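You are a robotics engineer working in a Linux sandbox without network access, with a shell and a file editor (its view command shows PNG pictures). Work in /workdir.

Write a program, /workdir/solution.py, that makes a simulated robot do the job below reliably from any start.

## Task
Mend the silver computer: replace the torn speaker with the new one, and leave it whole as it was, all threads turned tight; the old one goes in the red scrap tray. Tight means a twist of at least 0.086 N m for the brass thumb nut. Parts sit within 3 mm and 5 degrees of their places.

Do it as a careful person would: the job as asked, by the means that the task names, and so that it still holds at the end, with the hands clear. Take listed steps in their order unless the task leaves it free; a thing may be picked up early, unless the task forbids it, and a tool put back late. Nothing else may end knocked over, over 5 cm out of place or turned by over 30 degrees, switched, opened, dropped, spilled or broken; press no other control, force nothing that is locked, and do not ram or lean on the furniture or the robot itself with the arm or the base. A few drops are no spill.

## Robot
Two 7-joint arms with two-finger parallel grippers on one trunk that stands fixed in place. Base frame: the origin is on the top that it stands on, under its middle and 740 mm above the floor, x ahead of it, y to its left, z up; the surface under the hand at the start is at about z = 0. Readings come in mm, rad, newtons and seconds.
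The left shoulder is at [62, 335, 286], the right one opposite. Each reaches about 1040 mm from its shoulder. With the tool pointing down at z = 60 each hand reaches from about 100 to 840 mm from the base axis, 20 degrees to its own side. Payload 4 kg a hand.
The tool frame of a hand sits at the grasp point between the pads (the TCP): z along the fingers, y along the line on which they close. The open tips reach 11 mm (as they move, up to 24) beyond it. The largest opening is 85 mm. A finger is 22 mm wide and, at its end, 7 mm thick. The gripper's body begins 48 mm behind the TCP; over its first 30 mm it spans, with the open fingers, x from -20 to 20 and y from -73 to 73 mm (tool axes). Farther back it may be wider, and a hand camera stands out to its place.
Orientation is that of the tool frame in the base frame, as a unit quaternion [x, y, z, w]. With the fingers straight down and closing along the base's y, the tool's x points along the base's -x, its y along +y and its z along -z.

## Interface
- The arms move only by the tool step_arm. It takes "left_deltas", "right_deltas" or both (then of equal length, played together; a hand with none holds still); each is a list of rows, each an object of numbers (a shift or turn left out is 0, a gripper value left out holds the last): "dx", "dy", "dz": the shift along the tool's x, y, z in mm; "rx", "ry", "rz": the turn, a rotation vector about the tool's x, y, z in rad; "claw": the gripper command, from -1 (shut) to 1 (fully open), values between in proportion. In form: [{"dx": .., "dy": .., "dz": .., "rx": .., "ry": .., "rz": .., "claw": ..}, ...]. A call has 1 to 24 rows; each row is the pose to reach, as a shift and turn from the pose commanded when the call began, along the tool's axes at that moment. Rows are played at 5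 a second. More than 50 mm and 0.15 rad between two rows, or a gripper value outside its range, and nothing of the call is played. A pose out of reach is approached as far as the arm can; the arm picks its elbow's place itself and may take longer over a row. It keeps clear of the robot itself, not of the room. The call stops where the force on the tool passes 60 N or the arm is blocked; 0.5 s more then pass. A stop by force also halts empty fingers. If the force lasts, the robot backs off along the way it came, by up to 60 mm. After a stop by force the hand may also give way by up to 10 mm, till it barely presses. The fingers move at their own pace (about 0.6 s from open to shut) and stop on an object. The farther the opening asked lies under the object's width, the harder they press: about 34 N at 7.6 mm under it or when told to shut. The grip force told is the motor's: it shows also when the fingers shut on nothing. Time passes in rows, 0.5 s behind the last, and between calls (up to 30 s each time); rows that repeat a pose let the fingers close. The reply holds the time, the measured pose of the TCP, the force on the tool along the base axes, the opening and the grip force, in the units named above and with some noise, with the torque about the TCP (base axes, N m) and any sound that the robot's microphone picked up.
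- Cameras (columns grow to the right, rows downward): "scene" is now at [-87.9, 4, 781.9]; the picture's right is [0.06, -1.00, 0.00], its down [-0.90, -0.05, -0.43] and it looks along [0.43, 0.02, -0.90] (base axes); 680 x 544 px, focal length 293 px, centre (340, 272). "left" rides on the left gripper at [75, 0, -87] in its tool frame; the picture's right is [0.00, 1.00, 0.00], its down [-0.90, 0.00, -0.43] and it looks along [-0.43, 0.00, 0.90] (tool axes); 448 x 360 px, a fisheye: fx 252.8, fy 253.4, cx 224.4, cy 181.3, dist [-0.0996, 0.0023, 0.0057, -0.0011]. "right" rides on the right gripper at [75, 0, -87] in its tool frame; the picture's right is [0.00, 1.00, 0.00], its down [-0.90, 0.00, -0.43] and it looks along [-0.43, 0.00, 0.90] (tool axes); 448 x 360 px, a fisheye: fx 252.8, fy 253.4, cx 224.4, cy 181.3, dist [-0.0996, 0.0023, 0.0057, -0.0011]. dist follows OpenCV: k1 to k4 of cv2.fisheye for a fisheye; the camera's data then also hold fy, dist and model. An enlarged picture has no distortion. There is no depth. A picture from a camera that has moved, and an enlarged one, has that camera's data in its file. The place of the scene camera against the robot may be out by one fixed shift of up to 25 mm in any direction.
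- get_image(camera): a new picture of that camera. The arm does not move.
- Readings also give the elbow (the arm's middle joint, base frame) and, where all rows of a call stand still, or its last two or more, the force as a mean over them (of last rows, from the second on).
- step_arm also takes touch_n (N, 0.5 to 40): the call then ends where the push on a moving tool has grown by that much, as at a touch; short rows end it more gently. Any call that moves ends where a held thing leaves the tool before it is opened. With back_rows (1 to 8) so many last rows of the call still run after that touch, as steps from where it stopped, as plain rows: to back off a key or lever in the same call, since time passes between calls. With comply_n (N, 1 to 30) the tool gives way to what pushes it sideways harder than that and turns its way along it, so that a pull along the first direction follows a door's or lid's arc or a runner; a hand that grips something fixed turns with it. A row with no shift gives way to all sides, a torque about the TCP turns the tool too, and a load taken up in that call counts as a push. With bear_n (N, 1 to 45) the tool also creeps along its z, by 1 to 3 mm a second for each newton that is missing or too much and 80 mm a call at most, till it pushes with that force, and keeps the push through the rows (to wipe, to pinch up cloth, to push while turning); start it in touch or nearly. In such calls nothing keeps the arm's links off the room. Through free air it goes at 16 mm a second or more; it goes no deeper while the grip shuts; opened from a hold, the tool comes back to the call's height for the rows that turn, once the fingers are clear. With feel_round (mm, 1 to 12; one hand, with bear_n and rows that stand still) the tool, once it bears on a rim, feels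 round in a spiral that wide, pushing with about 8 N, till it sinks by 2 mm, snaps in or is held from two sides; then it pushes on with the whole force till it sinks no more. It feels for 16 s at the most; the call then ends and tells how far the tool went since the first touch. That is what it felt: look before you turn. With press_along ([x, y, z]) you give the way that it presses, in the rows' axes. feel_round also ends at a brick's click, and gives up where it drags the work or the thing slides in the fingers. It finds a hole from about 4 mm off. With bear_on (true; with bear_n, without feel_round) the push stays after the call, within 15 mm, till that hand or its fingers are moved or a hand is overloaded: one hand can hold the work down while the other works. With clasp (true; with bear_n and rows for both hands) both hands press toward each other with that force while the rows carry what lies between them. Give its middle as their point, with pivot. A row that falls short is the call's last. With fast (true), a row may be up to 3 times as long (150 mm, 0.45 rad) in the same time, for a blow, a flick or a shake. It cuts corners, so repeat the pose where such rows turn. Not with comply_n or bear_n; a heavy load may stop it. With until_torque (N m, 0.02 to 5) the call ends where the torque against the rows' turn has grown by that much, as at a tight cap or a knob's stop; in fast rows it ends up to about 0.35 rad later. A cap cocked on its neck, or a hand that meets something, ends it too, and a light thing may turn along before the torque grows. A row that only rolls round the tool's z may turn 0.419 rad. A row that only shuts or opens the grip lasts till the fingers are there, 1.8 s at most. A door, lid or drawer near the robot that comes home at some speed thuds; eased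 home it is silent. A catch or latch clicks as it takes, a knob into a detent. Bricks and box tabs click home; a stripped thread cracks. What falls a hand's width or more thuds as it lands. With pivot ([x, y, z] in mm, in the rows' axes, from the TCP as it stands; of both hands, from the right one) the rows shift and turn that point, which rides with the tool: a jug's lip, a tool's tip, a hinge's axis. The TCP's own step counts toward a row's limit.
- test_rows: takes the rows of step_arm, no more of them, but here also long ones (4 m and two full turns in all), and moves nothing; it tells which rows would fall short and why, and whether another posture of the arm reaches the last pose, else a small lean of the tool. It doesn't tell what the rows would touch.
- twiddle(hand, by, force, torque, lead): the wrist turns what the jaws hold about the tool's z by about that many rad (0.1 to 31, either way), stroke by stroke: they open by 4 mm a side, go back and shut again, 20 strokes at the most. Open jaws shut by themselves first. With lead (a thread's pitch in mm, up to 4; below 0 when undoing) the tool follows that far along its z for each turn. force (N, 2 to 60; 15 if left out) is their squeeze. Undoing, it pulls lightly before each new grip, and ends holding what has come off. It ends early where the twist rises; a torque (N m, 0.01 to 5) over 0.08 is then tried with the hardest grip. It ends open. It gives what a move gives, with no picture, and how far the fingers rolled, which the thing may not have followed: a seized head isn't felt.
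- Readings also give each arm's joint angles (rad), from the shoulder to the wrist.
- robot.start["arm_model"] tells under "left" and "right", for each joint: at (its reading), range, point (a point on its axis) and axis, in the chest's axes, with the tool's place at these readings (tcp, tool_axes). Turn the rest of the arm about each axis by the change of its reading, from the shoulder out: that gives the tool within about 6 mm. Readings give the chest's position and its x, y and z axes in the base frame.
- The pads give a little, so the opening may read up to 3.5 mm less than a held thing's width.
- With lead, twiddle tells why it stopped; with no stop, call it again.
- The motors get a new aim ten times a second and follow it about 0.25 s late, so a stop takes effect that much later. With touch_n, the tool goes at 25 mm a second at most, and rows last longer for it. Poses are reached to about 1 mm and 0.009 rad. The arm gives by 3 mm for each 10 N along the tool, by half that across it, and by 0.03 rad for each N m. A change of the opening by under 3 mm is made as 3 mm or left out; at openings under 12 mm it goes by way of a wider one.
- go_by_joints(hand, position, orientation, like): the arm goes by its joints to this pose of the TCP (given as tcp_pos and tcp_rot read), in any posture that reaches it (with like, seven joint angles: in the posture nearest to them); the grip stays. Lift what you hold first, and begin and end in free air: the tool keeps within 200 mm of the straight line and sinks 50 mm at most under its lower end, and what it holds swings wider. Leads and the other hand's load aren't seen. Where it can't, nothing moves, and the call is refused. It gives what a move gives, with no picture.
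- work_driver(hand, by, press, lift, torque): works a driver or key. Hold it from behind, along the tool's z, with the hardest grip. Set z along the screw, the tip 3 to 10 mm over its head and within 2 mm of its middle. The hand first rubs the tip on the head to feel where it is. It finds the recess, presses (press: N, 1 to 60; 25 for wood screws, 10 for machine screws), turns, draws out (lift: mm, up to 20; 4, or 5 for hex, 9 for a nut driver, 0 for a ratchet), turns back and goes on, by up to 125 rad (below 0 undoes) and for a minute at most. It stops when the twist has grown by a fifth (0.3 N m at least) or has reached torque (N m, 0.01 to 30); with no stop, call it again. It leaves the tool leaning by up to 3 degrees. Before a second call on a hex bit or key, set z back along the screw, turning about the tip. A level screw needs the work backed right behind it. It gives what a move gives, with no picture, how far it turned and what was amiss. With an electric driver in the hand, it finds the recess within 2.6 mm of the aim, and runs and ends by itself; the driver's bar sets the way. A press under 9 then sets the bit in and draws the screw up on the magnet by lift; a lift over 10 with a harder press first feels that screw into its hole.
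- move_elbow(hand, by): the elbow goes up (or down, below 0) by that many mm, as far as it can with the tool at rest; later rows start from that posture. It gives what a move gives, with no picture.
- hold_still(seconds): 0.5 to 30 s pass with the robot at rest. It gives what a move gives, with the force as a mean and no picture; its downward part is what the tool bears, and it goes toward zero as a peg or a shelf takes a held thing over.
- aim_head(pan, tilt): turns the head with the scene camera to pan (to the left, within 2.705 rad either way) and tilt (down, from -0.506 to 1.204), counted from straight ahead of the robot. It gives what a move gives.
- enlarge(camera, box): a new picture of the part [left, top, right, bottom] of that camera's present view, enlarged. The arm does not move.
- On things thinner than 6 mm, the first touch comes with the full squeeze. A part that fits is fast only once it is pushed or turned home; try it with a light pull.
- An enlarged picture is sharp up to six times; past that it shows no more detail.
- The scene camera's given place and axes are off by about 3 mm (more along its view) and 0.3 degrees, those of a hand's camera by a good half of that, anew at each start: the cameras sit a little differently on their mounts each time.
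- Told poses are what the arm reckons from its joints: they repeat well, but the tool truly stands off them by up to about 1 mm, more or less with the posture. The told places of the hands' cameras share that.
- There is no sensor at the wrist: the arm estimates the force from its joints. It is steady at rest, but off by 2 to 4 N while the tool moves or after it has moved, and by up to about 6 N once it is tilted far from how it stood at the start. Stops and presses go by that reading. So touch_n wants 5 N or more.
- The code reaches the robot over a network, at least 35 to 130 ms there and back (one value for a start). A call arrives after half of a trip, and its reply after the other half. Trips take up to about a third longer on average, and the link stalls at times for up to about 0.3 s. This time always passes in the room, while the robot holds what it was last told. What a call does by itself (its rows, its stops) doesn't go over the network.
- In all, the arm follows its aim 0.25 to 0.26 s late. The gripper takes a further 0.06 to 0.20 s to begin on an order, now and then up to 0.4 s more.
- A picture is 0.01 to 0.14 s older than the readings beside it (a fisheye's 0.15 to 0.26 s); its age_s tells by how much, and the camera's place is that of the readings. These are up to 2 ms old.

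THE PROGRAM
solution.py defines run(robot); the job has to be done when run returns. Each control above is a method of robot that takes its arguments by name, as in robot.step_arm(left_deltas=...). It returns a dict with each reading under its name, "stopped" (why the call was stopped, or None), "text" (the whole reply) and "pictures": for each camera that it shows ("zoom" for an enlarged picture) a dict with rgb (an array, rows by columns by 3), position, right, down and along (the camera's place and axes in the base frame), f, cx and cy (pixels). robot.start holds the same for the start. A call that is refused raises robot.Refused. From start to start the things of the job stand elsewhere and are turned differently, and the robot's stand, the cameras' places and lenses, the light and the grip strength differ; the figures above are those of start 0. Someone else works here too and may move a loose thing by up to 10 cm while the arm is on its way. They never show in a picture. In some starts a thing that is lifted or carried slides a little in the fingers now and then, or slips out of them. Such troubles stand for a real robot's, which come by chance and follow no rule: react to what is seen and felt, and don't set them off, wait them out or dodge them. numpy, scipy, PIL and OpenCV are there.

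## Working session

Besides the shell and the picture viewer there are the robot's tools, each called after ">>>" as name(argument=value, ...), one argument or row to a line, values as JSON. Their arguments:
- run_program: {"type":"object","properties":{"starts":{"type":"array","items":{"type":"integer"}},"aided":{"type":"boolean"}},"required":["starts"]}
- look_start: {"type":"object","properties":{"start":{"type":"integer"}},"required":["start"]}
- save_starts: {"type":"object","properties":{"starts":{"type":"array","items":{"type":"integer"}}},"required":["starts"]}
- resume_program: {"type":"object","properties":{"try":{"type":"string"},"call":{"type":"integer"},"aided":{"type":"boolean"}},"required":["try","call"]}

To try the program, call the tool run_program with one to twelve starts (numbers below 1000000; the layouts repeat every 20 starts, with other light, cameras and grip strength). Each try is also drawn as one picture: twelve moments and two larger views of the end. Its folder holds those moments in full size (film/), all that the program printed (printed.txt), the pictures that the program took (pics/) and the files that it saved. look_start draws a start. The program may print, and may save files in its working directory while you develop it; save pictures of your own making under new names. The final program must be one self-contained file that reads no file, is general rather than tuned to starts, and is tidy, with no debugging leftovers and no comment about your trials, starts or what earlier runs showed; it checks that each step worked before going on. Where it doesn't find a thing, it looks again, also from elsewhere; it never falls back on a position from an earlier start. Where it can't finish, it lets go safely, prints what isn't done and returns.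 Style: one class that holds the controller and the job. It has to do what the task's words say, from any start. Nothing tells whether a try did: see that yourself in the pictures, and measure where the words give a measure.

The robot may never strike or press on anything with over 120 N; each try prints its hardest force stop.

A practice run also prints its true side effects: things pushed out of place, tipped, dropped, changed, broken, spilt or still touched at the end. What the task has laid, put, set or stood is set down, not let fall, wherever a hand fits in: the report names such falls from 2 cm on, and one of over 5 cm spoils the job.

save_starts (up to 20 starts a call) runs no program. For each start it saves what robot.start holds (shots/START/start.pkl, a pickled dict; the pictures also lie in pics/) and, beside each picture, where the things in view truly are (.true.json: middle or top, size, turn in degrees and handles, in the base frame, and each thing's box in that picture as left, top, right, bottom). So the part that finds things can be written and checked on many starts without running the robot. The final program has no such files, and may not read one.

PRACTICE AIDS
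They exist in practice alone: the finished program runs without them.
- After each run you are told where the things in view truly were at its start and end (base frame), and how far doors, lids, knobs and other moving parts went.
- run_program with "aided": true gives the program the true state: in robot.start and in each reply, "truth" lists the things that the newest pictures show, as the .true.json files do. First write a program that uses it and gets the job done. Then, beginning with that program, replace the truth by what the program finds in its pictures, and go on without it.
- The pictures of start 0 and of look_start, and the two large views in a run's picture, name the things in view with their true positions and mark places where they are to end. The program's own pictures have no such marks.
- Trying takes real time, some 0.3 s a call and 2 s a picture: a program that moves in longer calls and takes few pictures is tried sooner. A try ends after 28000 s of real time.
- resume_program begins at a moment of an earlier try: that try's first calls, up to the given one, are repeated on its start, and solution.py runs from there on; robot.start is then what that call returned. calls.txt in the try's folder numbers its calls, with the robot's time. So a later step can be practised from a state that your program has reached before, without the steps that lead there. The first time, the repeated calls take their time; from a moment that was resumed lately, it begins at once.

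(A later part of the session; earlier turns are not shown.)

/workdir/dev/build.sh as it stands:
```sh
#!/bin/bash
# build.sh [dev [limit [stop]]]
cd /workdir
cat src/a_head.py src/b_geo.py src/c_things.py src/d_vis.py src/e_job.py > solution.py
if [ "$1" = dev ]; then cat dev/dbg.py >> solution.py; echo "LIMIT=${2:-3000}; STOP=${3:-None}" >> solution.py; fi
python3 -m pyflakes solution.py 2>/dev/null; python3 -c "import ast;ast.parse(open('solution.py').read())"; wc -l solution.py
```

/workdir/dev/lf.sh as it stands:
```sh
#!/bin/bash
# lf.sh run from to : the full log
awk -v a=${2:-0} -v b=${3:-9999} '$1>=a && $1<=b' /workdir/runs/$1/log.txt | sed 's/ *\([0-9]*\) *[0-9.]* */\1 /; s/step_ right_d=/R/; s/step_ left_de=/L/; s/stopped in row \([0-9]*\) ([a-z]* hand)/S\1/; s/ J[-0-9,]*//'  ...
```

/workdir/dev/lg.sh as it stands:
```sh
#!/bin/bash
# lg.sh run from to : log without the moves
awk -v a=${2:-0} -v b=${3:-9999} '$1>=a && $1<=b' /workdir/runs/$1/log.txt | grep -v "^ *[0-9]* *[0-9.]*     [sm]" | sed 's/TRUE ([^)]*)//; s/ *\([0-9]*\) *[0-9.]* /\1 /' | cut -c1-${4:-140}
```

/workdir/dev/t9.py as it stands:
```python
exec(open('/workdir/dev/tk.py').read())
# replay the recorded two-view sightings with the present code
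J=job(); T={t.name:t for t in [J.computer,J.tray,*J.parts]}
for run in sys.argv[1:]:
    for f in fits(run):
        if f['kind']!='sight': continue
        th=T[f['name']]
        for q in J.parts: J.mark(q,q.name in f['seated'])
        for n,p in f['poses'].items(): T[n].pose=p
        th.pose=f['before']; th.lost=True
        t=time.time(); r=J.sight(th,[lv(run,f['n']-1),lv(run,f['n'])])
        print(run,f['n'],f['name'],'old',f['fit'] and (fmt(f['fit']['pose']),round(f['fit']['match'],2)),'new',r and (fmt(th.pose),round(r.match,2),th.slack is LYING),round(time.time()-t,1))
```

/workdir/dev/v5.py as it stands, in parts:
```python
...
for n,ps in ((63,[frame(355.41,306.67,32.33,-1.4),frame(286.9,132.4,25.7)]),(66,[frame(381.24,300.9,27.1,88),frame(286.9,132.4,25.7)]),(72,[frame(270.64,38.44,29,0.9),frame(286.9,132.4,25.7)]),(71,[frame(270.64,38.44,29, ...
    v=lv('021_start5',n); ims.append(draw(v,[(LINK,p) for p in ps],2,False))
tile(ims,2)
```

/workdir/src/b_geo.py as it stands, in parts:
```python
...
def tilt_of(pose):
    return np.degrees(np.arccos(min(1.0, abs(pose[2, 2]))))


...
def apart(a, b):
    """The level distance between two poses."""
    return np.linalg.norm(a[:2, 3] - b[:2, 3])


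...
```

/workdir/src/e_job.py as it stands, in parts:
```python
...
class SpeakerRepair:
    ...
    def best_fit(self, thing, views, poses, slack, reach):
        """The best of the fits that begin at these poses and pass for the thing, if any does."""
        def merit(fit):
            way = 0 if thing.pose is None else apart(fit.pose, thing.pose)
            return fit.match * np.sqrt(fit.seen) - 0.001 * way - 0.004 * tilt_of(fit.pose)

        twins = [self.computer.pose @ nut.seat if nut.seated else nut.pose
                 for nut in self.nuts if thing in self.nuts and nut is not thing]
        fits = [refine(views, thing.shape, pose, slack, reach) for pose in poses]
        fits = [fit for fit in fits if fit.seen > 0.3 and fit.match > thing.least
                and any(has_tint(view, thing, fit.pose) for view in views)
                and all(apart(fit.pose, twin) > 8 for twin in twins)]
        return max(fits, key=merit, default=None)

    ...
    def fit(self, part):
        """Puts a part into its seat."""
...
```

```bash
cd /workdir; python3 - <<'E'
s=open('src/e_job.py').read()
a=s[s.index("        def merit(fit):"):s.index("        twins = [")]
s=s.replace(a,'''        def credit(fit):
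            return fit.match - (0 if thing.pose is None else 0.001 * apart(fit.pose, thing.pose))

''')
s=s.replace("fit.seen > 0.3 and fit.match > thing.least","fit.seen > 0.3 and credit(fit) > thing.least")
s=s.replace("max(fits, key=merit, default=None)","max(fits, key=lambda fit: credit(fit) * np.sqrt(fit.seen) - 0.004 * tilt_of(fit.pose), default=None)")
open('src/e_job.py','w').write(s)
E
python3 dev/t9.py 021_start5 2>&1 | grep "link" | sed 's/np.float64//g; s/021_start//' | cut -c1-190; dev/build.sh dev 3600
```

```text
5 60 link old ('(385.39,302.36,17.55 yaw 87.97 tilt 3.13)', (0.95)) new ('(286.90,131.96,24.15 yaw -0.07 tilt 2.20)', (0.91), False) 3.9
5 63 link old ('(418.63,250.28,18.43 yaw 90.03 tilt 13.89)', (0.83)) new ('(383.35,299.85,31.20 yaw 91.01 tilt 5.34)', (0.77), False) 3.7
5 66 link old ('(286.07,132.52,27.75 yaw 3.86 tilt 28.84)', (0.91)) new ('(381.25,300.90,27.23 yaw 87.98 tilt 2.33)', (0.83), False) 4.0
5 69 link old ('(270.16,38.77,25.41 yaw 0.07 tilt 20.26)', (0.92)) new ('(286.99,132.35,25.36 yaw -0.27 tilt 2.33)', (0.86), False) 4.4
5 72 link old ('(286.72,133.27,27.08 yaw -0.96 tilt 11.13)', (0.99)) new ('(286.48,132.51,28.38 yaw -0.68 tilt 8.15)', (0.98), False) 3.9
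5 75 link old ('(383.02,300.06,22.66 yaw 87.61 tilt 7.80)', (0.95)) new ('(287.32,131.02,24.67 yaw 0.93 tilt 11.14)', (0.84), False) 4.0
1147 solution.py
```

>>> run_program(
  starts=[22,23,27,30,32,35,37,24,21,25],
  aided=true,
)

```text
start 22: the program ran to its end; ended at 1022 s after 382 calls; force stops 0; side effects: none; picture: runs/022_start22/film.png
truly, at the start (base frame, mm): new speaker middle [240.0, -178.0, 14.0], turned 48.0 degrees; speaker bracket middle [251.0, 130.0, 30.0], turned -90.0 degrees; brass thumb nut middle [203.0, 130.0, 33.0], turned -90.0 degrees; brass thumb nut middle [299.0, 130.0, 33.0], turned -90.0 degrees; green speaker guard middle [266.0, 61.0, 23.0], turned -90.0 degrees; white speaker link middle [287.0, 183.0, 30.0], turned -90.0 degrees; torn speaker middle [253.0, 115.0, 20.0], turned -90.0 degrees; red scrap tray top [436.0, -141.0, 12.0], turned -90.0 degrees; speaker leaflet middle [625.0, 197.0, 133.0], turned -89.0 degrees; red scrap tray middle [436.0, -141.0, 18.0], turned -90.0 degrees; silver computer middle [309.0, 189.0, 22.0], turned -90.0 degrees; repair work board middle [351.0, 159.0, 4.0], turned -90.0 degrees
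truly, at the end (base frame, mm): new speaker middle [255.0, 114.0, 20.0], turned -90.0 degrees; speaker bracket middle [252.0, 129.0, 30.0], turned -90.0 degrees; brass thumb nut middle [204.0, 130.0, 33.0], turned 80.0 degrees; brass thumb nut middle [300.0, 130.0, 33.0], turned -169.0 degrees; green speaker guard middle [267.0, 61.0, 23.0], turned -90.0 degrees; white speaker link middle [288.0, 183.0, 30.0], turned -90.0 degrees; torn speaker middle [431.0, -139.0, 18.0], turned -90.0 degrees; red scrap tray top [436.0, -141.0, 12.0], turned -90.0 degrees; red scrap tray middle [436.0, -141.0, 18.0], turned -90.0 degrees; purple cloth middle [375.0, 710.0, 14.0], its own corners [[258.0, 761.0, 12.0], [280.0, 651.0, 1.0], [426.0, 612.0, 1.0], [464.0, 821.0, 1.0]], 34% lying open
Trouble: the guard slipped out of the fingers.
Trouble: the torn speaker slipped out of the fingers.
The speaker is replaced.
calls 382 real 1539

start 23: the program ran to its end; ended at 988 s after 316 calls; force stops 0; side effects: none; picture: runs/022_start23/film.png
truly, at the start (base frame, mm): new speaker middle [212.0, -72.0, 14.0], turned -125.0 degrees; speaker bracket middle [251.0, 180.0, 30.0], turned -90.0 degrees; brass thumb nut middle [203.0, 180.0, 33.0], turned -90.0 degrees; brass thumb nut middle [299.0, 180.0, 33.0], turned -90.0 degrees; green speaker guard middle [266.0, 111.0, 23.0], turned -90.0 degrees; white speaker link middle [287.0, 233.0, 30.0], turned -90.0 degrees; torn speaker middle [253.0, 165.0, 20.0], turned -90.0 degrees; red scrap tray top [436.0, -91.0, 12.0], turned -90.0 degrees; red scrap tray middle [436.0, -91.0, 18.0], turned -90.0 degrees; speaker leaflet middle [629.0, 231.0, 133.0], turned -90.0 degrees; silver computer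 middle [309.0, 239.0, 22.0], turned -90.0 degrees; repair work board middle [351.0, 209.0, 4.0], turned -90.0 degrees
truly, at the end (base frame, mm): new speaker middle [254.0, 164.0, 20.0], turned -90.0 degrees; speaker bracket middle [252.0, 179.0, 30.0], turned -90.0 degrees; brass thumb nut middle [204.0, 180.0, 33.0], turned 83.0 degrees; brass thumb nut middle [300.0, 180.0, 33.0], turned -175.0 degrees; green speaker guard middle [267.0, 111.0, 23.0], turned -90.0 degrees; white speaker link middle [288.0, 233.0, 30.0], turned -90.0 degrees; torn speaker middle [431.0, -90.0, 18.0], turned -89.0 degrees; red scrap tray top [436.0, -91.0, 12.0], turned -90.0 degrees; red scrap tray middle [436.0, -91.0, 18.0], turned -90.0 degrees; purple cloth middle [375.0, 760.0, 14.0], its own corners [[258.0, 811.0, 12.0], [280.0, 701.0, 1.0], [426.0, 662.0, 1.0], [464.0, 871.0, 1.0]], 34% lying open; silver computer middle [310.0, 239.0, 22.0], turned -90.0 degrees
The speaker is replaced.
calls 316 real 1516

start 27: the program ran to its end; ended at 1212 s after 480 calls; force stops 0; side effects: none; picture: runs/022_start27/film.png
truly, at the start (base frame, mm): new speaker middle [191.0, -172.0, 14.0], turned 110.0 degrees; speaker bracket middle [201.0, 130.0, 30.0], turned -90.0 degrees; brass thumb nut middle [153.0, 130.0, 33.0], turned -90.0 degrees; brass thumb nut middle [249.0, 130.0, 33.0], turned -90.0 degrees; green speaker guard middle [216.0, 61.0, 23.0], turned -90.0 degrees; white speaker link middle [237.0, 183.0, 30.0], turned -90.0 degrees; torn speaker middle [203.0, 115.0, 20.0], turned -90.0 degrees; red scrap tray top [386.0, -141.0, 12.0], turned -90.0 degrees; red scrap tray middle [386.0, -141.0, 18.0], turned -90.0 degrees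; speaker leaflet middle [567.0, 170.0, 133.0], turned -90.0 degrees; silver computer middle [259.0, 189.0, 22.0], turned -90.0 degrees; repair work board middle [301.0, 159.0, 4.0], turned -90.0 degrees
truly, at the end (base frame, mm): new speaker middle [203.0, 114.0, 20.0], turned -90.0 degrees; speaker bracket middle [201.0, 129.0, 30.0], turned -90.0 degrees; green speaker guard middle [216.0, 61.0, 23.0], turned -90.0 degrees; white speaker link middle [237.0, 183.0, 30.0], turned -90.0 degrees; torn speaker middle [381.0, -139.0, 18.0], turned -90.0 degrees; red scrap tray top [386.0, -141.0, 12.0], turned -90.0 degrees; red scrap tray middle [386.0, -141.0, 18.0], turned -90.0 degrees; purple cloth middle [325.0, 710.0, 14.0], its own corners [[207.0, 761.0, 12.0], [230.0, 652.0, 1.0], [376.0, 612.0, 1.0], [414.0, 821.0, 1.0]], 34% lying open; speaker leaflet middle [567.0, 170.0, 133.0], turned -90.0 degrees
Trouble: the link slipped out of the fingers.
Trouble: the fingers met something on the way to the link.
Trouble: the fingers met something on the way to the link.
Trouble: the fingers did not close on the link.
Trouble: the fingers did not close on the link.
Trouble: the fingers met something on the way to the link.
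Trouble: the bracket slipped out of the fingers.
Trouble: the bracket is not where it was.
Trouble: the new speaker slipped out of the fingers.
Trouble: the new speaker slipped out of the fingers.
The speaker is replaced.
calls 480 real 1788

start 30: the program ran to its end; ended at 1013 s after 354 calls; force stops 0; side effects: none; picture: runs/022_start30/film.png
truly, at the start (base frame, mm): new speaker middle [221.0, -160.0, 14.0], turned -17.0 degrees; speaker bracket middle [251.0, 130.0, 30.0], turned -90.0 degrees; brass thumb nut middle [203.0, 130.0, 33.0], turned -90.0 degrees; brass thumb nut middle [299.0, 130.0, 33.0], turned -90.0 degrees; green speaker guard middle [266.0, 61.0, 23.0], turned -90.0 degrees; white speaker link middle [287.0, 183.0, 30.0], turned -90.0 degrees; torn speaker middle [253.0, 115.0, 20.0], turned -90.0 degrees; red scrap tray top [436.0, -141.0, 12.0], turned -90.0 degrees; red scrap tray middle [436.0, -141.0, 18.0], turned -90.0 degrees; silver computer middle [309.0, 189.0, 22.0], turned -90.0 degrees; repair work board middle [351.0, 159.0, 4.0], turned -90.0 degrees; speaker leaflet middle [627.0, 190.0, 133.0], turned -89.0 degrees
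truly, at the end (base frame, mm): new speaker middle [257.0, 109.0, 20.0], turned -89.0 degrees; speaker bracket middle [254.0, 124.0, 30.0], turned -89.0 degrees; brass thumb nut middle [206.0, 124.0, 33.0], turned 85.0 degrees; brass thumb nut middle [302.0, 125.0, 33.0], turned 160.0 degrees; green speaker guard middle [270.0, 56.0, 23.0], turned -89.0 degrees; white speaker link middle [289.0, 178.0, 30.0], turned -89.0 degrees; torn speaker middle [431.0, -139.0, 18.0], turned -90.0 degrees; red scrap tray top [436.0, -141.0, 12.0], turned -90.0 degrees; red scrap tray middle [436.0, -141.0, 18.0], turned -90.0 degrees; purple cloth middle [375.0, 710.0, 14.0], its own corners [[257.0, 761.0, 12.0], [280.0, 652.0, 1.0], [426.0, 612.0, 1.0], [464.0, 821.0, 1.0]], 34% lying open
Trouble: the link slipped out of the fingers.
The speaker is replaced.
calls 354 real 1535

start 32: the program ran to its end; ended at 1052 s after 354 calls; force stops 0; side effects: none; picture: runs/022_start32/film.png
truly, at the start (base frame, mm): new speaker middle [151.0, -143.0, 14.0], turned 62.0 degrees; speaker bracket middle [201.0, 130.0, 30.0], turned -90.0 degrees; brass thumb nut middle [153.0, 130.0, 33.0], turned -90.0 degrees; brass thumb nut middle [249.0, 130.0, 33.0], turned -90.0 degrees; green speaker guard middle [216.0, 61.0, 23.0], turned -90.0 degrees; white speaker link middle [237.0, 183.0, 30.0], turned -90.0 degrees; torn speaker middle [203.0, 115.0, 20.0], turned -90.0 degrees; red scrap tray top [386.0, -141.0, 12.0], turned -90.0 degrees; speaker leaflet middle [567.0, 170.0, 133.0], turned -90.0 degrees; red scrap tray middle [386.0, -141.0, 18.0], turned -90.0 degrees; silver computer middle [259.0, 189.0, 22.0], turned -90.0 degrees; repair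 work board middle [301.0, 159.0, 4.0], turned -90.0 degrees
truly, at the end (base frame, mm): new speaker middle [206.0, 108.0, 20.0], turned -89.0 degrees; speaker bracket middle [204.0, 123.0, 30.0], turned -89.0 degrees; brass thumb nut middle [156.0, 123.0, 33.0], turned 75.0 degrees; brass thumb nut middle [252.0, 125.0, 33.0], turned 177.0 degrees; green speaker guard middle [220.0, 55.0, 23.0], turned -89.0 degrees; white speaker link middle [239.0, 178.0, 30.0], turned -89.0 degrees; torn speaker middle [381.0, -139.0, 18.0], turned -90.0 degrees; red scrap tray top [386.0, -141.0, 12.0], turned -90.0 degrees; red scrap tray middle [386.0, -141.0, 18.0], turned -90.0 degrees; purple cloth middle [325.0, 710.0, 14.0], its own corners [[208.0, 761.0, 12.0], [230.0, 651.0, 1.0], [376.0, 612.0, 1.0], [414.0, 821.0, 1.0]], 34% lying open; speaker leaflet middle [567.0, 170.0, 133.0], turned -90.0 degrees
Trouble: the fingers did not close on the link.
The speaker is replaced.
calls 354 real 1671

start 35: the program ran to its end; ended at 938 s after 371 calls; force stops 0; side effects: none; picture: runs/022_start35/film.png
truly, at the start (base frame, mm): new speaker middle [249.0, -183.0, 14.0], turned -90.0 degrees; speaker bracket middle [201.0, 80.0, 30.0], turned -90.0 degrees; brass thumb nut middle [153.0, 80.0, 33.0], turned -90.0 degrees; brass thumb nut middle [249.0, 80.0, 33.0], turned -90.0 degrees; green speaker guard middle [216.0, 11.0, 23.0], turned -90.0 degrees; white speaker link middle [237.0, 133.0, 30.0], turned -90.0 degrees; torn speaker middle [203.0, 65.0, 20.0], turned -90.0 degrees; red scrap tray top [386.0, -191.0, 12.0], turned -90.0 degrees; speaker leaflet middle [578.0, 123.0, 133.0], turned -91.0 degrees; red scrap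 tray middle [386.0, -191.0, 18.0], turned -90.0 degrees; repair work board middle [301.0, 109.0, 4.0], turned -90.0 degrees; silver computer middle [259.0, 139.0, 22.0], turned -90.0 degrees
truly, at the end (base frame, mm): new speaker middle [204.0, 64.0, 20.0], turned -89.0 degrees; speaker bracket middle [202.0, 79.0, 30.0], turned -90.0 degrees; brass thumb nut middle [154.0, 80.0, 33.0], turned 84.0 degrees; green speaker guard middle [218.0, 11.0, 23.0], turned -90.0 degrees; white speaker link middle [238.0, 133.0, 30.0], turned -90.0 degrees; torn speaker middle [381.0, -189.0, 18.0], turned -90.0 degrees; red scrap tray top [386.0, -191.0, 12.0], turned -90.0 degrees; red scrap tray middle [386.0, -191.0, 18.0], turned -90.0 degrees; purple cloth middle [325.0, 660.0, 14.0], its own corners [[207.0, 711.0, 12.0], [230.0, 602.0, 1.0], [376.0, 562.0, 1.0], [414.0, 771.0, 1.0]], 34% lying open; speaker leaflet middle [578.0, 123.0, 133.0], turned -91.0 degrees
The speaker is replaced.
calls 371 real 1488

start 37: the program ran to its end; ended at 1032 s after 335 calls; force stops 0; side effects: none; picture: runs/022_start37/film.png
truly, at the start (base frame, mm): new speaker middle [222.0, -111.0, 14.0], turned 18.0 degrees; speaker bracket middle [251.0, 180.0, 30.0], turned -90.0 degrees; brass thumb nut middle [203.0, 180.0, 33.0], turned -90.0 degrees; brass thumb nut middle [299.0, 180.0, 33.0], turned -90.0 degrees; green speaker guard middle [266.0, 111.0, 23.0], turned -90.0 degrees; white speaker link middle [287.0, 233.0, 30.0], turned -90.0 degrees; torn speaker middle [252.0, 165.0, 20.0], turned -90.0 degrees; red scrap tray top [436.0, -91.0, 12.0], turned -90.0 degrees; speaker leaflet middle [617.0, 220.0, 133.0], turned -90.0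 degrees; red scrap tray middle [436.0, -91.0, 18.0], turned -90.0 degrees; silver computer middle [309.0, 239.0, 22.0], turned -90.0 degrees; repair work board middle [351.0, 209.0, 4.0], turned -90.0 degrees
truly, at the end (base frame, mm): new speaker middle [253.0, 165.0, 20.0], turned -91.0 degrees; speaker bracket middle [251.0, 181.0, 30.0], turned -91.0 degrees; brass thumb nut middle [203.0, 181.0, 33.0], turned 99.0 degrees; brass thumb nut middle [299.0, 181.0, 33.0], turned -155.0 degrees; green speaker guard middle [266.0, 112.0, 23.0], turned -90.0 degrees; white speaker link middle [287.0, 234.0, 30.0], turned -90.0 degrees; torn speaker middle [431.0, -88.0, 18.0], turned -89.0 degrees; red scrap tray top [436.0, -91.0, 12.0], turned -90.0 degrees; red scrap tray middle [436.0, -91.0, 18.0], turned -90.0 degrees; purple cloth middle [375.0, 760.0, 14.0], its own corners [[257.0, 811.0, 12.0], [280.0, 702.0, 1.0], [426.0, 662.0, 1.0], [464.0, 871.0, 1.0]], 34% lying open; silver computer middle [309.0, 240.0, 22.0], turned -90.0 degrees
The speaker is replaced.
calls 335 real 1590

start 24: the program ran to its end; ended at 1053 s after 349 calls; force stops 0; side effects: none; picture: runs/022_start24/film.png
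truly, at the start (base frame, mm): new speaker middle [153.0, -98.0, 14.0], turned -74.0 degrees; speaker bracket middle [201.0, 180.0, 30.0], turned -90.0 degrees; brass thumb nut middle [153.0, 180.0, 33.0], turned -90.0 degrees; brass thumb nut middle [249.0, 180.0, 33.0], turned -90.0 degrees; green speaker guard middle [216.0, 111.0, 23.0], turned -90.0 degrees; white speaker link middle [237.0, 233.0, 30.0], turned -90.0 degrees; torn speaker middle [202.0, 165.0, 20.0], turned -90.0 degrees; red scrap tray top [386.0, -91.0, 12.0], turned -90.0 degrees; red scrap tray middle [386.0, -91.0, 18.0], turned -90.0 degrees; speaker leaflet middle [575.0, 246.0, 133.0], turned -88.0 degrees; repair work board middle [301.0, 209.0, 4.0], turned -90.0 degrees; silver computer middle [259.0, 239.0, 22.0], turned -90.0 degrees
truly, at the end (base frame, mm): new speaker middle [203.0, 164.0, 20.0], turned -90.0 degrees; speaker bracket middle [201.0, 180.0, 30.0], turned -90.0 degrees; brass thumb nut middle [153.0, 180.0, 33.0], turned 78.0 degrees; green speaker guard middle [216.0, 111.0, 23.0], turned -90.0 degrees; white speaker link middle [237.0, 233.0, 30.0], turned -90.0 degrees; torn speaker middle [381.0, -88.0, 18.0], turned -89.0 degrees; red scrap tray top [386.0, -91.0, 12.0], turned -90.0 degrees; red scrap tray middle [386.0, -91.0, 18.0], turned -90.0 degrees; purple cloth middle [325.0, 760.0, 14.0], its own corners [[207.0, 811.0, 12.0], [230.0, 702.0, 1.0], [376.0, 662.0, 1.0], [414.0, 871.0, 1.0]], 34% lying open; speaker leaflet middle [575.0, 246.0, 133.0], turned -88.0 degrees
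The speaker is replaced.
calls 349 real 1598

start 21: the program ran to its end; ended at 994 s after 361 calls; force stops 0; side effects: none; picture: runs/022_start21/film.png
truly, at the start (base frame, mm): new speaker middle [173.0, -146.0, 14.0], turned 160.0 degrees; speaker bracket middle [201.0, 130.0, 30.0], turned -90.0 degrees; brass thumb nut middle [153.0, 130.0, 33.0], turned -90.0 degrees; brass thumb nut middle [249.0, 130.0, 33.0], turned -90.0 degrees; green speaker guard middle [216.0, 61.0, 23.0], turned -90.0 degrees; white speaker link middle [237.0, 183.0, 30.0], turned -90.0 degrees; torn speaker middle [203.0, 115.0, 20.0], turned -90.0 degrees; red scrap tray top [386.0, -141.0, 12.0], turned -90.0 degrees; speaker leaflet middle [567.0, 170.0, 133.0], turned -90.0 degrees; red scrap tray middle [386.0, -141.0, 18.0], turned -90.0 degrees; silver computer middle [259.0, 189.0, 22.0], turned -90.0 degrees; repair work board middle [301.0, 159.0, 4.0], turned -90.0 degrees
truly, at the end (base frame, mm): new speaker middle [203.0, 114.0, 20.0], turned -90.0 degrees; speaker bracket middle [201.0, 129.0, 30.0], turned -90.0 degrees; green speaker guard middle [216.0, 61.0, 23.0], turned -90.0 degrees; white speaker link middle [237.0, 183.0, 30.0], turned -90.0 degrees; torn speaker middle [381.0, -139.0, 18.0], turned -89.0 degrees; red scrap tray top [386.0, -141.0, 12.0], turned -90.0 degrees; red scrap tray middle [386.0, -141.0, 18.0], turned -90.0 degrees; purple cloth middle [325.0, 710.0, 14.0], its own corners [[208.0, 761.0, 12.0], [230.0, 651.0, 1.0], [376.0, 612.0, 1.0], [414.0, 821.0, 1.0]], 34% lying open; speaker leaflet middle [567.0, 170.0, 133.0], turned -90.0 degrees
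The speaker is replaced.
calls 361 real 1555

start 25: the program ran to its end; ended at 926 s after 343 calls; force stops 0; side effects: none; picture: runs/022_start25/film.png
truly, at the start (base frame, mm): new speaker middle [249.0, -177.0, 14.0], turned -71.0 degrees; speaker bracket middle [251.0, 80.0, 30.0], turned -90.0 degrees; brass thumb nut middle [203.0, 80.0, 33.0], turned -90.0 degrees; brass thumb nut middle [299.0, 80.0, 33.0], turned -90.0 degrees; green speaker guard middle [266.0, 11.0, 23.0], turned -90.0 degrees; white speaker link middle [287.0, 133.0, 30.0], turned -90.0 degrees; torn speaker middle [253.0, 65.0, 20.0], turned -90.0 degrees; red scrap tray top [436.0, -191.0, 12.0], turned -90.0 degrees; red scrap tray middle [436.0, -191.0, 18.0], turned -90.0 degrees; speaker leaflet middle [623.0, 106.0, 133.0], turned -90.0 degrees; silver computer middle [309.0, 139.0, 22.0], turned -90.0 degrees; repair work board middle [351.0, 109.0, 4.0], turned -90.0 degrees
truly, at the end (base frame, mm): new speaker middle [255.0, 63.0, 20.0], turned -90.0 degrees; speaker bracket middle [253.0, 79.0, 30.0], turned -90.0 degrees; brass thumb nut middle [204.0, 79.0, 33.0], turned 84.0 degrees; brass thumb nut middle [300.0, 80.0, 33.0], turned 150.0 degrees; green speaker guard middle [268.0, 11.0, 23.0], turned -90.0 degrees; white speaker link middle [288.0, 133.0, 30.0], turned -90.0 degrees; torn speaker middle [431.0, -189.0, 18.0], turned -89.0 degrees; red scrap tray top [436.0, -191.0, 12.0], turned -90.0 degrees; red scrap tray middle [436.0, -191.0, 18.0], turned -90.0 degrees; purple cloth middle [375.0, 660.0, 14.0], its own corners [[257.0, 711.0, 12.0], [280.0, 602.0, 1.0], [426.0, 562.0, 1.0], [464.0, 771.0, 1.0]], 34%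 lying open; speaker leaflet middle [623.0, 106.0, 133.0], turned -90.0 degrees
The speaker is replaced.
calls 343 real 1501
```

```bash
cd /workdir; for r in 30 32; do echo == $r; grep "spot computer\|=====" runs/022_start$r/log.txt | sed 's/seen.*TRUE/T/; s/tilt.*//; s/ *\([0-9]*\) *[0-9.]* /\1 /' | awk '{ if ($2=="=====") {print $1,$3,$4,$5} else { k=$(NF-2) $(NF-1); if (k!=p) print "   ",$1,k; p=k } }' | tr '\n' ';' ; echo; done
```

```text
== 30
0 survey real 0;    10 (251.0,130.0,0.0y-0.0;15 seek scrap tray;22 take_off link real;49 take_off guard real;64 take_off far thumb;    66 (253.0,124.0,0.0y1.0;114 take_off near thumb;    116 (253.0,125.0,0.0y1.0;163 take_off bracket real;    165 (254.0,125.0,0.0y1.0;177 scrap torn speaker;192 fit new speaker;221 fit bracket real;239 fit near thumb;274 tighten near thumb;278 fit far thumb;303 tighten far thumb;308 fit guard real;332 fit link real;352 clear_hands real 1531;
== 32
0 survey real 0;    10 (201.0,130.0,0.0y-0.0;15 seek scrap tray;22 take_off link real;36 take_off guard real;51 take_off far thumb;    53 (203.0,124.0,0.0y1.0;101 take_off near thumb;151 take_off bracket real;169 scrap torn speaker;186 fit new speaker;216 fit bracket real;230 fit near thumb;261 tighten near thumb;266 fit far thumb;291 tighten far thumb;297 fit guard real;    309 (204.0,124.0,0.0y1.0;321 fit link real;352 clear_hands real 1665;
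```

```bash
cd /workdir; dev/lg.sh 022_start27 30 125 170
```

```text
31 !!!!! RuntimeError('the link slipped out of the fingers')
35 v9 sight link (483.0,-263.8,0.4 y-0.7 t5.2) seen 1.00 match 0.92  tilt 0 ERR 0.1 0.5 0.4 -0.7
35       cpu 3.9
35   hold right (0.0,0.0,25.5 y-90.0 t0.0) 31.6 misses 0
37 v10 spot link (483.0,-263.7,-0.5 y-1.3 t5.5) seen 1.00 match 1.00  tilt 0 ERR 0.1 0.7 -0.5 -1.3
39   lower gap 5.4 off [0.1 0.3]
39 !!!!! RuntimeError('the fingers met something on the way to the link')
44 v12 sight link (484.0,-265.2,0.9 y-0.2 t16.8) seen 1.00 match 0.93  tilt 0 ERR 0.6 -0.1 0.9 -0.2
44       cpu 4.1
44   hold right (0.0,0.0,27.5 y-180.0 t0.0) 15.8 misses 1
46 v13 spot link (482.1,-265.9,-0.0 y-1.0 t16.7) seen 0.86 match 0.84  tilt 0 ERR -1.3 -0.9 -0.0 -1.0
49   lower gap 2.6 off [-0.8  0.5]
49 !!!!! RuntimeError('the fingers met something on the way to the link')
54 v15 sight link (482.7,-264.4,-0.1 y-0.7 t14.6) seen 1.00 match 0.97  tilt 0 ERR 0.5 0.2 -0.1 -0.7
54       cpu 3.4
54   hold right (0.0,0.0,28.0 y-90.0 t0.0) 31.6 misses 2
56 v16 spot link (482.1,-264.7,-0.6 y-3.5 t14.2) seen 1.00 match 0.93  tilt 0 ERR -0.1 -0.1 -0.6 -3.5
59   lower gap 1.2 off [0.6 0.8]
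61 !!!!! RuntimeError('the fingers did not close on the link')
66 v18 sight link (485.5,-265.3,-0.5 y-2.6 t1.2) seen 1.00 match 0.83  tilt 0 ERR -0.4 0.7 -0.5 -0.6
66       cpu 3.7
66   hold right (0.0,0.0,29.0 y-180.0 t0.0) 15.8 misses 3
68 v19 spot link (486.0,-265.5,0.0 y-2.4 t0.0) seen 1.00 match 0.97  tilt 0 ERR -0.0 0.5 0.0 -0.4
70   lower gap 0.2 off [0.1 0.3]
72 !!!!! RuntimeError('the fingers did not close on the link')
77 v21 sight link (487.3,-262.3,0.1 y-0.1 t17.6) seen 1.00 match 0.91  tilt 0 ERR 0.4 -0.1 0.1 -0.1
77       cpu 3.5
77   hold right (0.0,0.0,25.5 y-90.0 t0.0) 31.6 misses 4
79 v22 spot link (487.1,-260.4,-0.2 y-0.7 t0.0) seen 1.00 match 0.97  tilt 0 ERR 0.1 0.6 -0.2 -0.7
81   lower gap 4.2 off [0.3 0.2]
81 !!!!! RuntimeError('the fingers met something on the way to the link')
86 v24 sight link (487.2,-260.4,-0.9 y-0.7 t1.8) seen 1.00 match 0.83  tilt 0 ERR 0.3 0.6 -0.9 -0.7
86       cpu 3.4
86   hold right (0.0,0.0,27.5 y-180.0 t0.0) 15.8 misses 5
88 v25 spot link (487.7,-260.7,-0.1 y-0.9 t0.0) seen 1.00 match 0.90  tilt 0 ERR 0.7 0.3 -0.1 -0.9
90   lower gap 0.5 off [0.4 0.6]
95 v26 load link (505.2,-301.3,45.5 y-0.3 t0.8) seen 0.33 match 1.00  tilt 1 ERR 0.1 0.7 -0.5 -0.3
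95       in hand [-0.3 -0.2  0.5] [-0.1  0.6  0.3]
97   lower gap -0.5 off [ 0.3 -0. ]
100 v27 spot link (505.2,-302.0,0.1 y0.6 t0.0) seen 1.00 match 0.93  tilt 0 ERR 0.2 0.0 0.1 0.6
100 ===== take_off guard real 243
102 v28 spot computer (200.3,130.6,-0.0 y-0.2 t0.0) seen 0.85 match 0.80  tilt 0 ERR -0.7 0.6 -0.0 -0.2
104   lower gap -0.0 off [1.1 0.2]
109 v29 load guard (535.1,-235.4,43.5 y-0.3 t2.5) seen 0.77 match 0.84  tilt 3 ERR 0.1 -0.6 -1.5 -0.3
109       in hand [-1.8 -0.1  2.4] [-0.1  2.3  0.3]
112   lower gap -1.1 off [0.2 0.1]
115 v30 spot guard (535.2,-232.9,-0.0 y0.2 t0.0) seen 1.00 match 0.89  tilt 0 ERR -0.8 1.1 -0.0 0.2
115 ===== take_off far thumb nut real 288
117 v31 spot computer (200.1,130.9,-0.2 y-0.2 t0.0) seen 0.75 match 0.79  tilt 0 ERR -0.9 0.9 -0.2 -0.2
119   lower gap 0.4 off [ 0.3 -0.1]
```

```bash
cd /workdir; dev/lf.sh 022_start32 36 50 190; echo; dev/lf.sh 022_start30 49 60 190; echo; dev/lf.sh 022_start25 36 46 190;
```

```text
36 v9 spot link (507.2,-300.2,-0.1 y0.6 t0.0) seen 1.00 match 1.00 TRUE (507.0,-301.0,0.0 y-0.0 t0.0) tilt 0 ERR 0.2 0.8 -0.1 0.6
36 ===== take_off guard real 88
37 R19 (216.2,82.1,72.4 y-89.9 t0.3) F [0.2, 1.4, 0.5] o 68.8 sw-38 ey-29 
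38 v10 spot computer (201.0,130.2,-0.2 y0.1 t0.1) seen 0.86 match 0.76 TRUE (201.0,130.0,0.0 y-0.0 t0.0) tilt 0 ERR 0.0 0.2 -0.2 0.1
39 R4 touch_n=8 (216.4,82.0,54.6 y-90.0 t0.3) F [-0.1, 1.7, 2.8] o 68.8 sw-37 ey-20 
40 R8 touch_n=6 (215.5,82.0,42.7 y-89.9 t0.3) F [0.2, 1.3, 2.5] o 68.8 sw-37 ey-15 
40 lower gap -0.0 off [-0.6  0.2]
41 R1 (216.1,82.2,43.1 y-89.9 t0.2) F [-0.1, 1.3, 2.6] o 56.9 sw-37 ey-15 heard: pop
42 R7 touch_n=25 (216.2,81.9,49.2 y-89.8 t0.8) F [1.8, 5.5, -12.1] o 56.9 sw-37 ey-16 heard: snap
43 R4 touch_n=15 (215.2,81.3,71.7 y-89.8 t0.9) F [2.6, 4.3, -11.8] o 56.9 sw-38 ey-27 
44 R17 (537.2,-212.2,73.2 y-89.9 t0.1) F [-1.8, 1.9, 1.3] o 56.9 sw-37 ey-109 heard: pop
45 v11 load guard (537.5,-233.6,47.1 y0.3 t4.0) seen 0.73 match 0.89 TRUE (537.0,-233.0,45.0 y-0.0 t0.0) tilt 4 ERR 0.4 -0.1 -0.9 0.3
45 in hand [0.6 0.1 1.7] [-0.  -3.9 -0.2]
46 R3 (538.0,-213.9,74.1 y-89.8 t4.1) F [-0.4, 1.3, 2.5] o 56.9 sw-35 ey-130 
47 R7 touch_n=8 (537.9,-213.5,40.0 y-89.8 t4.1) F [-0.7, 0.2, 1.5] o 56.9 sw-35 ey-125 
48 R13 touch_n=6 (538.0,-213.4,26.8 y-89.8 t4.1) F [0.5, 1.4, 3.7] o 56.9 sw-34 ey-125 S12: TOUCH now lies on the row's line, as far along as the tool got
48 lower gap -0.7 off [0.8 0.5]
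49 R1 (538.0,-213.5,26.8 y-89.8 t4.1) F [0.7, 1.2, 2.7] o 69.1 sw-34 ey-125 
50 R10 touch_n=15 (537.2,-213.8,72.9 y-89.8 t4.1) F [0.2, 1.2, 1.3] o 69.1 sw-34 ey-133 

49 v12 spot link (554.9,-302.8,-0.0 y0.1 t0.0) seen 1.00 match 1.00 TRUE (555.0,-302.0,0.0 y-0.0 t0.0) tilt 0 ERR -0.1 -0.8 -0.0 0.1
49 ===== take_off guard real 111
50 R19 (266.8,83.0,72.7 y-90.2 t0.1) F [0.7, -0.6, 0.2] o 68.9 sw-38 ey-15 
51 v13 spot computer (252.2,130.5,0.6 y-0.3 t0.0) seen 0.86 match 0.82 TRUE (251.0,130.0,0.0 y-0.0 t0.0) tilt 0 ERR 1.2 0.5 0.6 -0.3
52 R4 touch_n=8 (266.6,81.8,55.9 y-90.2 t0.2) F [-0.7, 1.7, 2.1] o 68.9 sw-38 ey-9 
53 R9 touch_n=6 (267.5,82.2,43.8 y-90.2 t0.1) F [-1.3, 1.6, 1.6] o 68.9 sw-37 ey-3 
53 lower gap 0.4 off [0.6 0.3]
54 R1 (266.7,82.1,44.0 y-90.3 t0.2) F [-1.3, 1.7, 1.4] o 56.7 sw-37 ey-4 heard: pop
55 R7 touch_n=25 (267.0,81.7,50.1 y-90.2 t0.9) F [1.6, 5.3, -12.9] o 56.7 sw-38 ey-4 heard: snap
56 R4 touch_n=15 (266.5,81.6,72.1 y-90.2 t1.0) F [1.5, 3.1, -12.7] o 56.7 sw-38 ey-14 
57 R17 (585.2,-216.9,73.3 y-90.4 t0.3) F [0.3, 1.5, 0.1] o 56.7 sw-39 ey-119 heard: pop
58 v14 load guard (585.0,-238.6,47.1 y-0.4 t4.2) seen 0.73 match 0.85 TRUE (585.0,-237.0,44.0 y-0.0 t0.0) tilt 4 ERR -0.0 -1.1 0.1 -0.4
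58 in hand [ 0.4 -0.   1.9] [ 0.  -4.4  0. ]
59 R3 (586.1,-216.0,73.7 y-90.2 t4.5) F [0.8, 0.6, -0.1] o 56.7 sw-37 ey-137 
60 R7 touch_n=8 (585.8,-215.9,39.4 y-90.2 t4.5) F [-0.4, 1.3, 1.3] o 56.7 sw-36 ey-136 

36 R10 touch_n=15 (557.2,-350.3,72.9 y-90.5 t2.1) F [-0.5, -0.9, -0.5] o 41.9 sw-40 ey-170 
37 v9 spot link (557.5,-351.4,-0.2 y-0.7 t0.0) seen 1.00 match 1.00 TRUE (557.0,-351.0,0.0 y-1.0 t0.0) tilt 0 ERR 0.5 -0.4 -0.2 0.3
37 ===== take_off guard real 93
38 R19 (266.6,32.8,72.5 y-90.2 t0.4) F [-1.2, 0.2, -0.6] o 68.8 sw-38 ey-28 
39 v10 spot computer (251.5,80.1,-0.0 y-0.1 t0.0) seen 0.86 match 0.80 TRUE (251.0,80.0,0.0 y-0.0 t0.0) tilt 0 ERR 0.5 0.1 -0.0 -0.1
40 R4 touch_n=8 (266.8,31.1,54.9 y-90.2 t0.4) F [-0.7, 0.1, -0.3] o 68.8 sw-38 ey-19 
41 R9 touch_n=6 (266.4,31.4,42.3 y-90.2 t0.4) F [-0.1, 0.6, 0.6] o 68.8 sw-38 ey-13 
41 lower gap -0.6 off [ 0.  -0.2]
42 R1 (266.3,31.7,42.5 y-90.1 t0.2) F [-1.1, 0.6, -0.2] o 56.8 sw-37 ey-15 
43 R7 touch_n=25 (266.5,31.0,54.2 y-90.1 t0.1) F [-0.6, 1.1, -1.3] o 56.8 sw-38 ey-19 heard: pop
44 R4 touch_n=15 (266.3,31.7,72.9 y-90.0 t0.2) F [-1.7, 0.0, -1.2] o 56.8 sw-38 ey-30 
45 R17 (586.8,-264.7,72.4 y-90.1 t0.1) F [-1.3, 0.3, -0.2] o 56.8 sw-41 ey-135 
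46 v11 load guard (586.8,-284.8,46.6 y-0.0 t0.2) seen 0.68 match 0.91 TRUE (587.0,-285.0,47.0 y-0.0 t0.0) tilt 0 ERR -0.2 0.2 -0.4 -0.0
46 in hand [ 0.   0.1 -0.1] [-0.   0.2  0. ]
```

```bash
cd /workdir; dev/lf.sh 022_start27 58 72 190 | grep -v "cpu\|sight"; echo; dev/lf.sh 022_start32 321 336 190; grep -h "twidd" runs/022_start23/log.txt | cut -c1-12,150-520
```

```text
58 R7 touch_n=8 (487.2,-259.8,38.9 y-95.1 t14.1) F [-1.4, -0.8, -0.4] o 38.4 sw-39 ey-99 
59 R9 touch_n=6 (487.9,-259.3,27.8 y-95.2 t14.1) F [-2.8, 2.1, 3.0] o 38.8 sw-38 ey-99 
59 lower gap 1.2 off [0.6 0.8]
60 R1 (492.1,-259.1,31.9 y-95.1 t13.4) F [3.6, -0.5, 7.5] o 0.0 sw-38 ey-101 
61 R1 (492.0,-259.3,31.7 y-95.2 t13.4) F [-2.3, -2.3, -2.2] o 38.0 sw-38 ey-101 
61 !!!!! RuntimeError('the fingers did not close on the link')
62 R9 touch_n=15 (487.8,-259.2,68.4 y-95.2 t14.1) F [-0.8, -1.1, -4.5] o 38.0 sw-37 ey-108 
63 R6 (445.7,-249.3,167.0 y-90.2 t0.6) F [-0.5, 0.2, -1.3] o 84.8 sw-28 ey-168 
65 R6 (517.1,-319.8,169.5 y-90.2 t0.6) F [-1.8, 0.7, -0.9] o 84.8 sw-31 ey-190 
66 hold right (0.0,0.0,29.0 y-180.0 t0.0) 15.8 misses 3
67 R15 (484.8,-265.6,73.2 y177.5 t0.5) F [-1.7, -0.1, -2.1] o 22.4 sw-50 ey-76 
68 v19 spot link (486.0,-265.5,0.0 y-2.4 t0.0) seen 1.00 match 0.97 TRUE (486.0,-266.0,0.0 y-2.0 t0.0) tilt 0 ERR -0.0 0.5 0.0 -0.4
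69 R7 touch_n=8 (486.4,-265.6,40.5 y177.5 t0.5) F [-0.7, 0.2, 0.7] o 22.4 sw-50 ey-74 
70 R8 touch_n=6 (486.1,-265.2,29.2 y177.5 t0.5) F [-0.8, 0.1, 0.7] o 22.4 sw-49 ey-74 
70 lower gap 0.2 off [0.1 0.3]
71 R1 (486.2,-265.1,31.5 y177.5 t0.1) F [0.0, -0.9, 0.8] o 0.0 sw-49 ey-74 S1: the held thing left the tool; the commanded pose is now the measured one
72 R1 (486.3,-265.1,31.6 y177.5 t0.1) F [1.0, -1.9, 0.1] o 22.0 sw-49 ey-74 
72 !!!!! RuntimeError('the fingers did not close on the link')

321 v41 spot guard (220.1,55.7,16.6 y1.4 t0.4) seen 1.00 match 0.95 TRUE (220.0,55.0,17.0 y1.0 t0.0) tilt 0 ERR 0.0 0.7 -0.4 0.4
321 v41 spot computer (203.8,123.8,-0.7 y1.1 t0.1) seen 0.80 match 0.70 TRUE (204.0,124.0,0.0 y1.0 t0.0) tilt 0 ERR -0.2 -0.2 -0.7 0.1
321 ===== fit link real 1589
321 hold right (0.0,0.0,25.5 y-90.0 t0.0) 31.6 misses 0
322 R18 (508.0,-300.4,72.9 y-89.4 t0.2) F [-1.7, 0.6, 1.8] o 42.5 sw-17 ey-235 
323 v42 spot link (507.6,-299.8,-0.1 y0.5 t0.0) seen 1.00 match 1.00 TRUE (507.0,-301.0,0.0 y-0.0 t0.0) tilt 0 ERR 0.6 1.2 -0.1 0.5
324 R8 touch_n=8 (507.4,-299.5,37.5 y-89.4 t0.2) F [0.3, 2.0, 3.1] o 42.5 sw-17 ey-232 
325 R9 touch_n=6 (507.6,-299.6,25.3 y-89.4 t0.2) F [1.0, 1.7, 3.1] o 42.5 sw-17 ey-233 
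325 lower gap -0.1 off [0.  0.2]
326 R1 (507.6,-299.6,25.4 y-89.4 t0.2) F [1.0, 1.7, 3.2] o 0.0 sw-17 ey-233 
327 R1 (507.6,-299.6,25.4 y-89.4 t0.2) F [1.1, 1.8, 3.2] o 41.6 sw-17 ey-233 
327 !!!!! RuntimeError('the fingers did not close on the link')
328 R10 touch_n=15 (507.2,-299.3,72.8 y-89.4 t0.2) F [-0.6, 0.4, 2.4] o 41.6 sw-18 ey-231 
329 R6 (477.3,-263.6,170.5 y-89.8 t0.1) F [-0.1, 1.6, 2.1] o 84.8 sw-16 ey-229 
331 R6 (548.0,-333.6,169.3 y-89.8 t0.0) F [0.8, 1.0, 2.9] o 84.8 sw-19 ey-254 
332 v44 sight link (519.9,-222.8,-1.1 y7.6 t1.2) seen 1.00 match 1.00 TRUE (520.0,-223.0,0.0 y7.0 t0.0) tilt 0 ERR -0.2 0.2 -1.1 0.6
332 cpu 4.2
332 hold right (0.0,0.0,25.5 y-90.0 t0.0) 31.6 misses 0
333 R7 (519.4,-222.6,73.0 y-82.8 t0.2) F [-0.1, -1.0, 3.0] o 42.5 sw-18 ey-192 
334 v45 spot link (519.7,-222.4,-0.1 y7.3 t0.0) seen 1.00 match 1.00 TRUE (520.0,-223.0,0.0 y7.0 t0.0) tilt 0 ERR -0.3 0.6 -0.1 0.3
335 R8 touch_n=8 (520.1,-222.1,37.6 y-82.8 t0.2) F [-1.1, -0.9, 2.1] o 42.5 sw-17 ey-190 
336 R9 touch_n=6 (519.7,-222.6,25.5 y-82.8 t0.2) F [-0.5, -0.2, 2.4] o 42.5 sw-17 ey-189 
336 lower gap 0.1 off [ 0.  -0.2]
 233  545.8 ,3,48,-35 fingers rolled: 13.998|strokes: 6
 234  605.0 87,-16,49,-103 fingers rolled: 13.998|strokes: 6
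 235  645.2 7,-11,49,-89 fingers rolled: 6.632|strokes: 4|stopped: the twist at the wrist rose to the torque asked for
 236  656.5 87,-13,49,-94 fingers rolled: 0.035|strokes: 2|stopped: the twist at the wrist rose to the torque asked for
 263  771.0 9,0,52,-38 fingers rolled: 13.998|strokes: 6
 264  830.5 ,-19,52,-106 fingers rolled: 13.998|strokes: 6
 265  861.0 ,81,-22,53,-119 fingers rolled: 3.578|strokes: 3|stopped: the twist at the wrist rose to the torque asked for
 266  876.1 ,82,-19,51,-107 fingers rolled: 0.716|strokes: 2|stopped: the twist at the wrist rose to the torque asked for
 267  887.4 ,82,-20,51,-112 fingers rolled: 0.035|strokes: 2|stopped: the twist at the wrist rose to the torque asked for
```

```bash
cd /workdir; for r in runs/022* runs/021* runs/019*; do echo -n "${r#runs/}: "; awk '/===== take_off (link|guard)/{f=1; printf "[%s] ", $5} /===== take_off far/{f=0} f' $r/log.txt 2>/dev/null | grep -o "^\[[a-z]*\]\|right_d=[0-9]* .*heard.*\|come away" | sed -E 's/right_d=([0-9]+) *(touch_n=[0-9]+)? *\([-0-9.]+,[-0-9.]+,([0-9.]+).*F \[.*, ([-0-9.]+)\].*heard: /R\1 z\3 F\4 /' | tr '\n' '|' | cut -c1-230; echo; done
```

```text
022_start21: [link]|R7 z63.9 F-0.2 pop|[guard]|R7 z55.8 F-1.2 pop|

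022_start22: [link]|R7 z63.7 F2.1 pop|[guard]|R7 z55.8 F0.1 pop|

022_start23: [link]|R7 z63.0 F-0.2 pop|[guard]|R7 z55.8 F0.0 pop|

022_start24: [link]|R7 z63.2 F-0.8 pop|[guard]|R7 z55.6 F-1.2 pop|

022_start25: [link]|R7 z63.9 F-1.4 pop|[guard]|R7 z54.2 F-1.3 pop|

022_start27: [link]|R7 z64.1 F-2.9 pop|[guard]|R7 z54.4 F-2.9 pop|

022_start30: [link]|R1 z51.9 F1.1 pop|[guard]|R1 z44.0 F1.4 pop|R7 z50.1 F-12.9 snap|R17 z73.3 F0.1 pop|

022_start32: [link]|R7 z63.6 F-0.8 pop|[guard]|R1 z43.1 F2.6 pop|R7 z49.2 F-12.1 snap|R17 z73.2 F1.3 pop|

022_start35: [link]|R7 z63.4 F-1.6 pop|[guard]|R7 z55.0 F-2.3 pop|

022_start37: [link]|R1 z51.3 F0.2 pop|[guard]|R7 z55.1 F0.8 pop|

021_start1: [link]|R7 z63.6 F-0.6 pop|[guard]|R1 z43.3 F-1.5 pop|R7 z43.4 F-2.2 snap|stopped in row 5 (right hand): TOUCH now lies on the row's line, as far along as the tool got|come away|R7 z44.8 F-0.3 pop|stopped in row 5 (right hand): TOU

021_start18: [link]|R7 z62.9 F-0.1 pop|[guard]|R7 z54.7 F0.0 pop|

021_start4: [link]|R1 z51.0 F0.3 pop|[guard]|R7 z55.1 F-1.4 pop|

021_start5: [link]|R7 z63.0 F1.1 pop|[guard]|R1 z44.0 F4.5 pop|R7 z43.8 F-2.5 snap|stopped in row 6 (right hand): TOUCH now lies on the row's line, as far along as the tool got|come away|R7 z45.5 F2.0 pop|stopped in row 6 (right hand): TOUCH 

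021_start6: [link]|R1 z51.0 F0.4 pop|[guard]|R7 z54.9 F0.3 pop|

021_start8: [link]|R7 z63.7 F-1.9 pop|[guard]|R7 z54.3 F-1.0 pop|

019_start0: [link]|R1 z51.0 F1.2 pop|[guard]|R7 z55.0 F-0.9 pop|

019_start1: [link]|R7 z63.7 F-2.4 pop|[guard]|R7 z55.5 F-2.3 pop|

019_start18: [link]|R7 z62.8 F0.4 pop|[guard]|R1 z43.5 F1.0 pop|R7 z43.4 F0.9 snap|stopped in row 5 (right hand): TOUCH now l|come away|R7 z54.5 F0.7 pop|

019_start4: [link]|R1 z51.9 F0.4 pop|[guard]|R7 z54.2 F-0.9 pop|

019_start5: [link]|R1 z50.5 F2.7 pop|[guard]|R7 z53.7 F0.4 pop|

019_start6: [link]|R1 z51.1 F1.4 pop|[guard]|R7 z55.4 F0.4 pop|

019_start8: [link]|R7 z64.2 F-1.4 pop|[guard]|R7 z55.4 F-0.5 pop|

019_start9: [link]|R1 z51.3 F1.7 pop|[guard]|R7 z54.4 F-2.4 pop|
```

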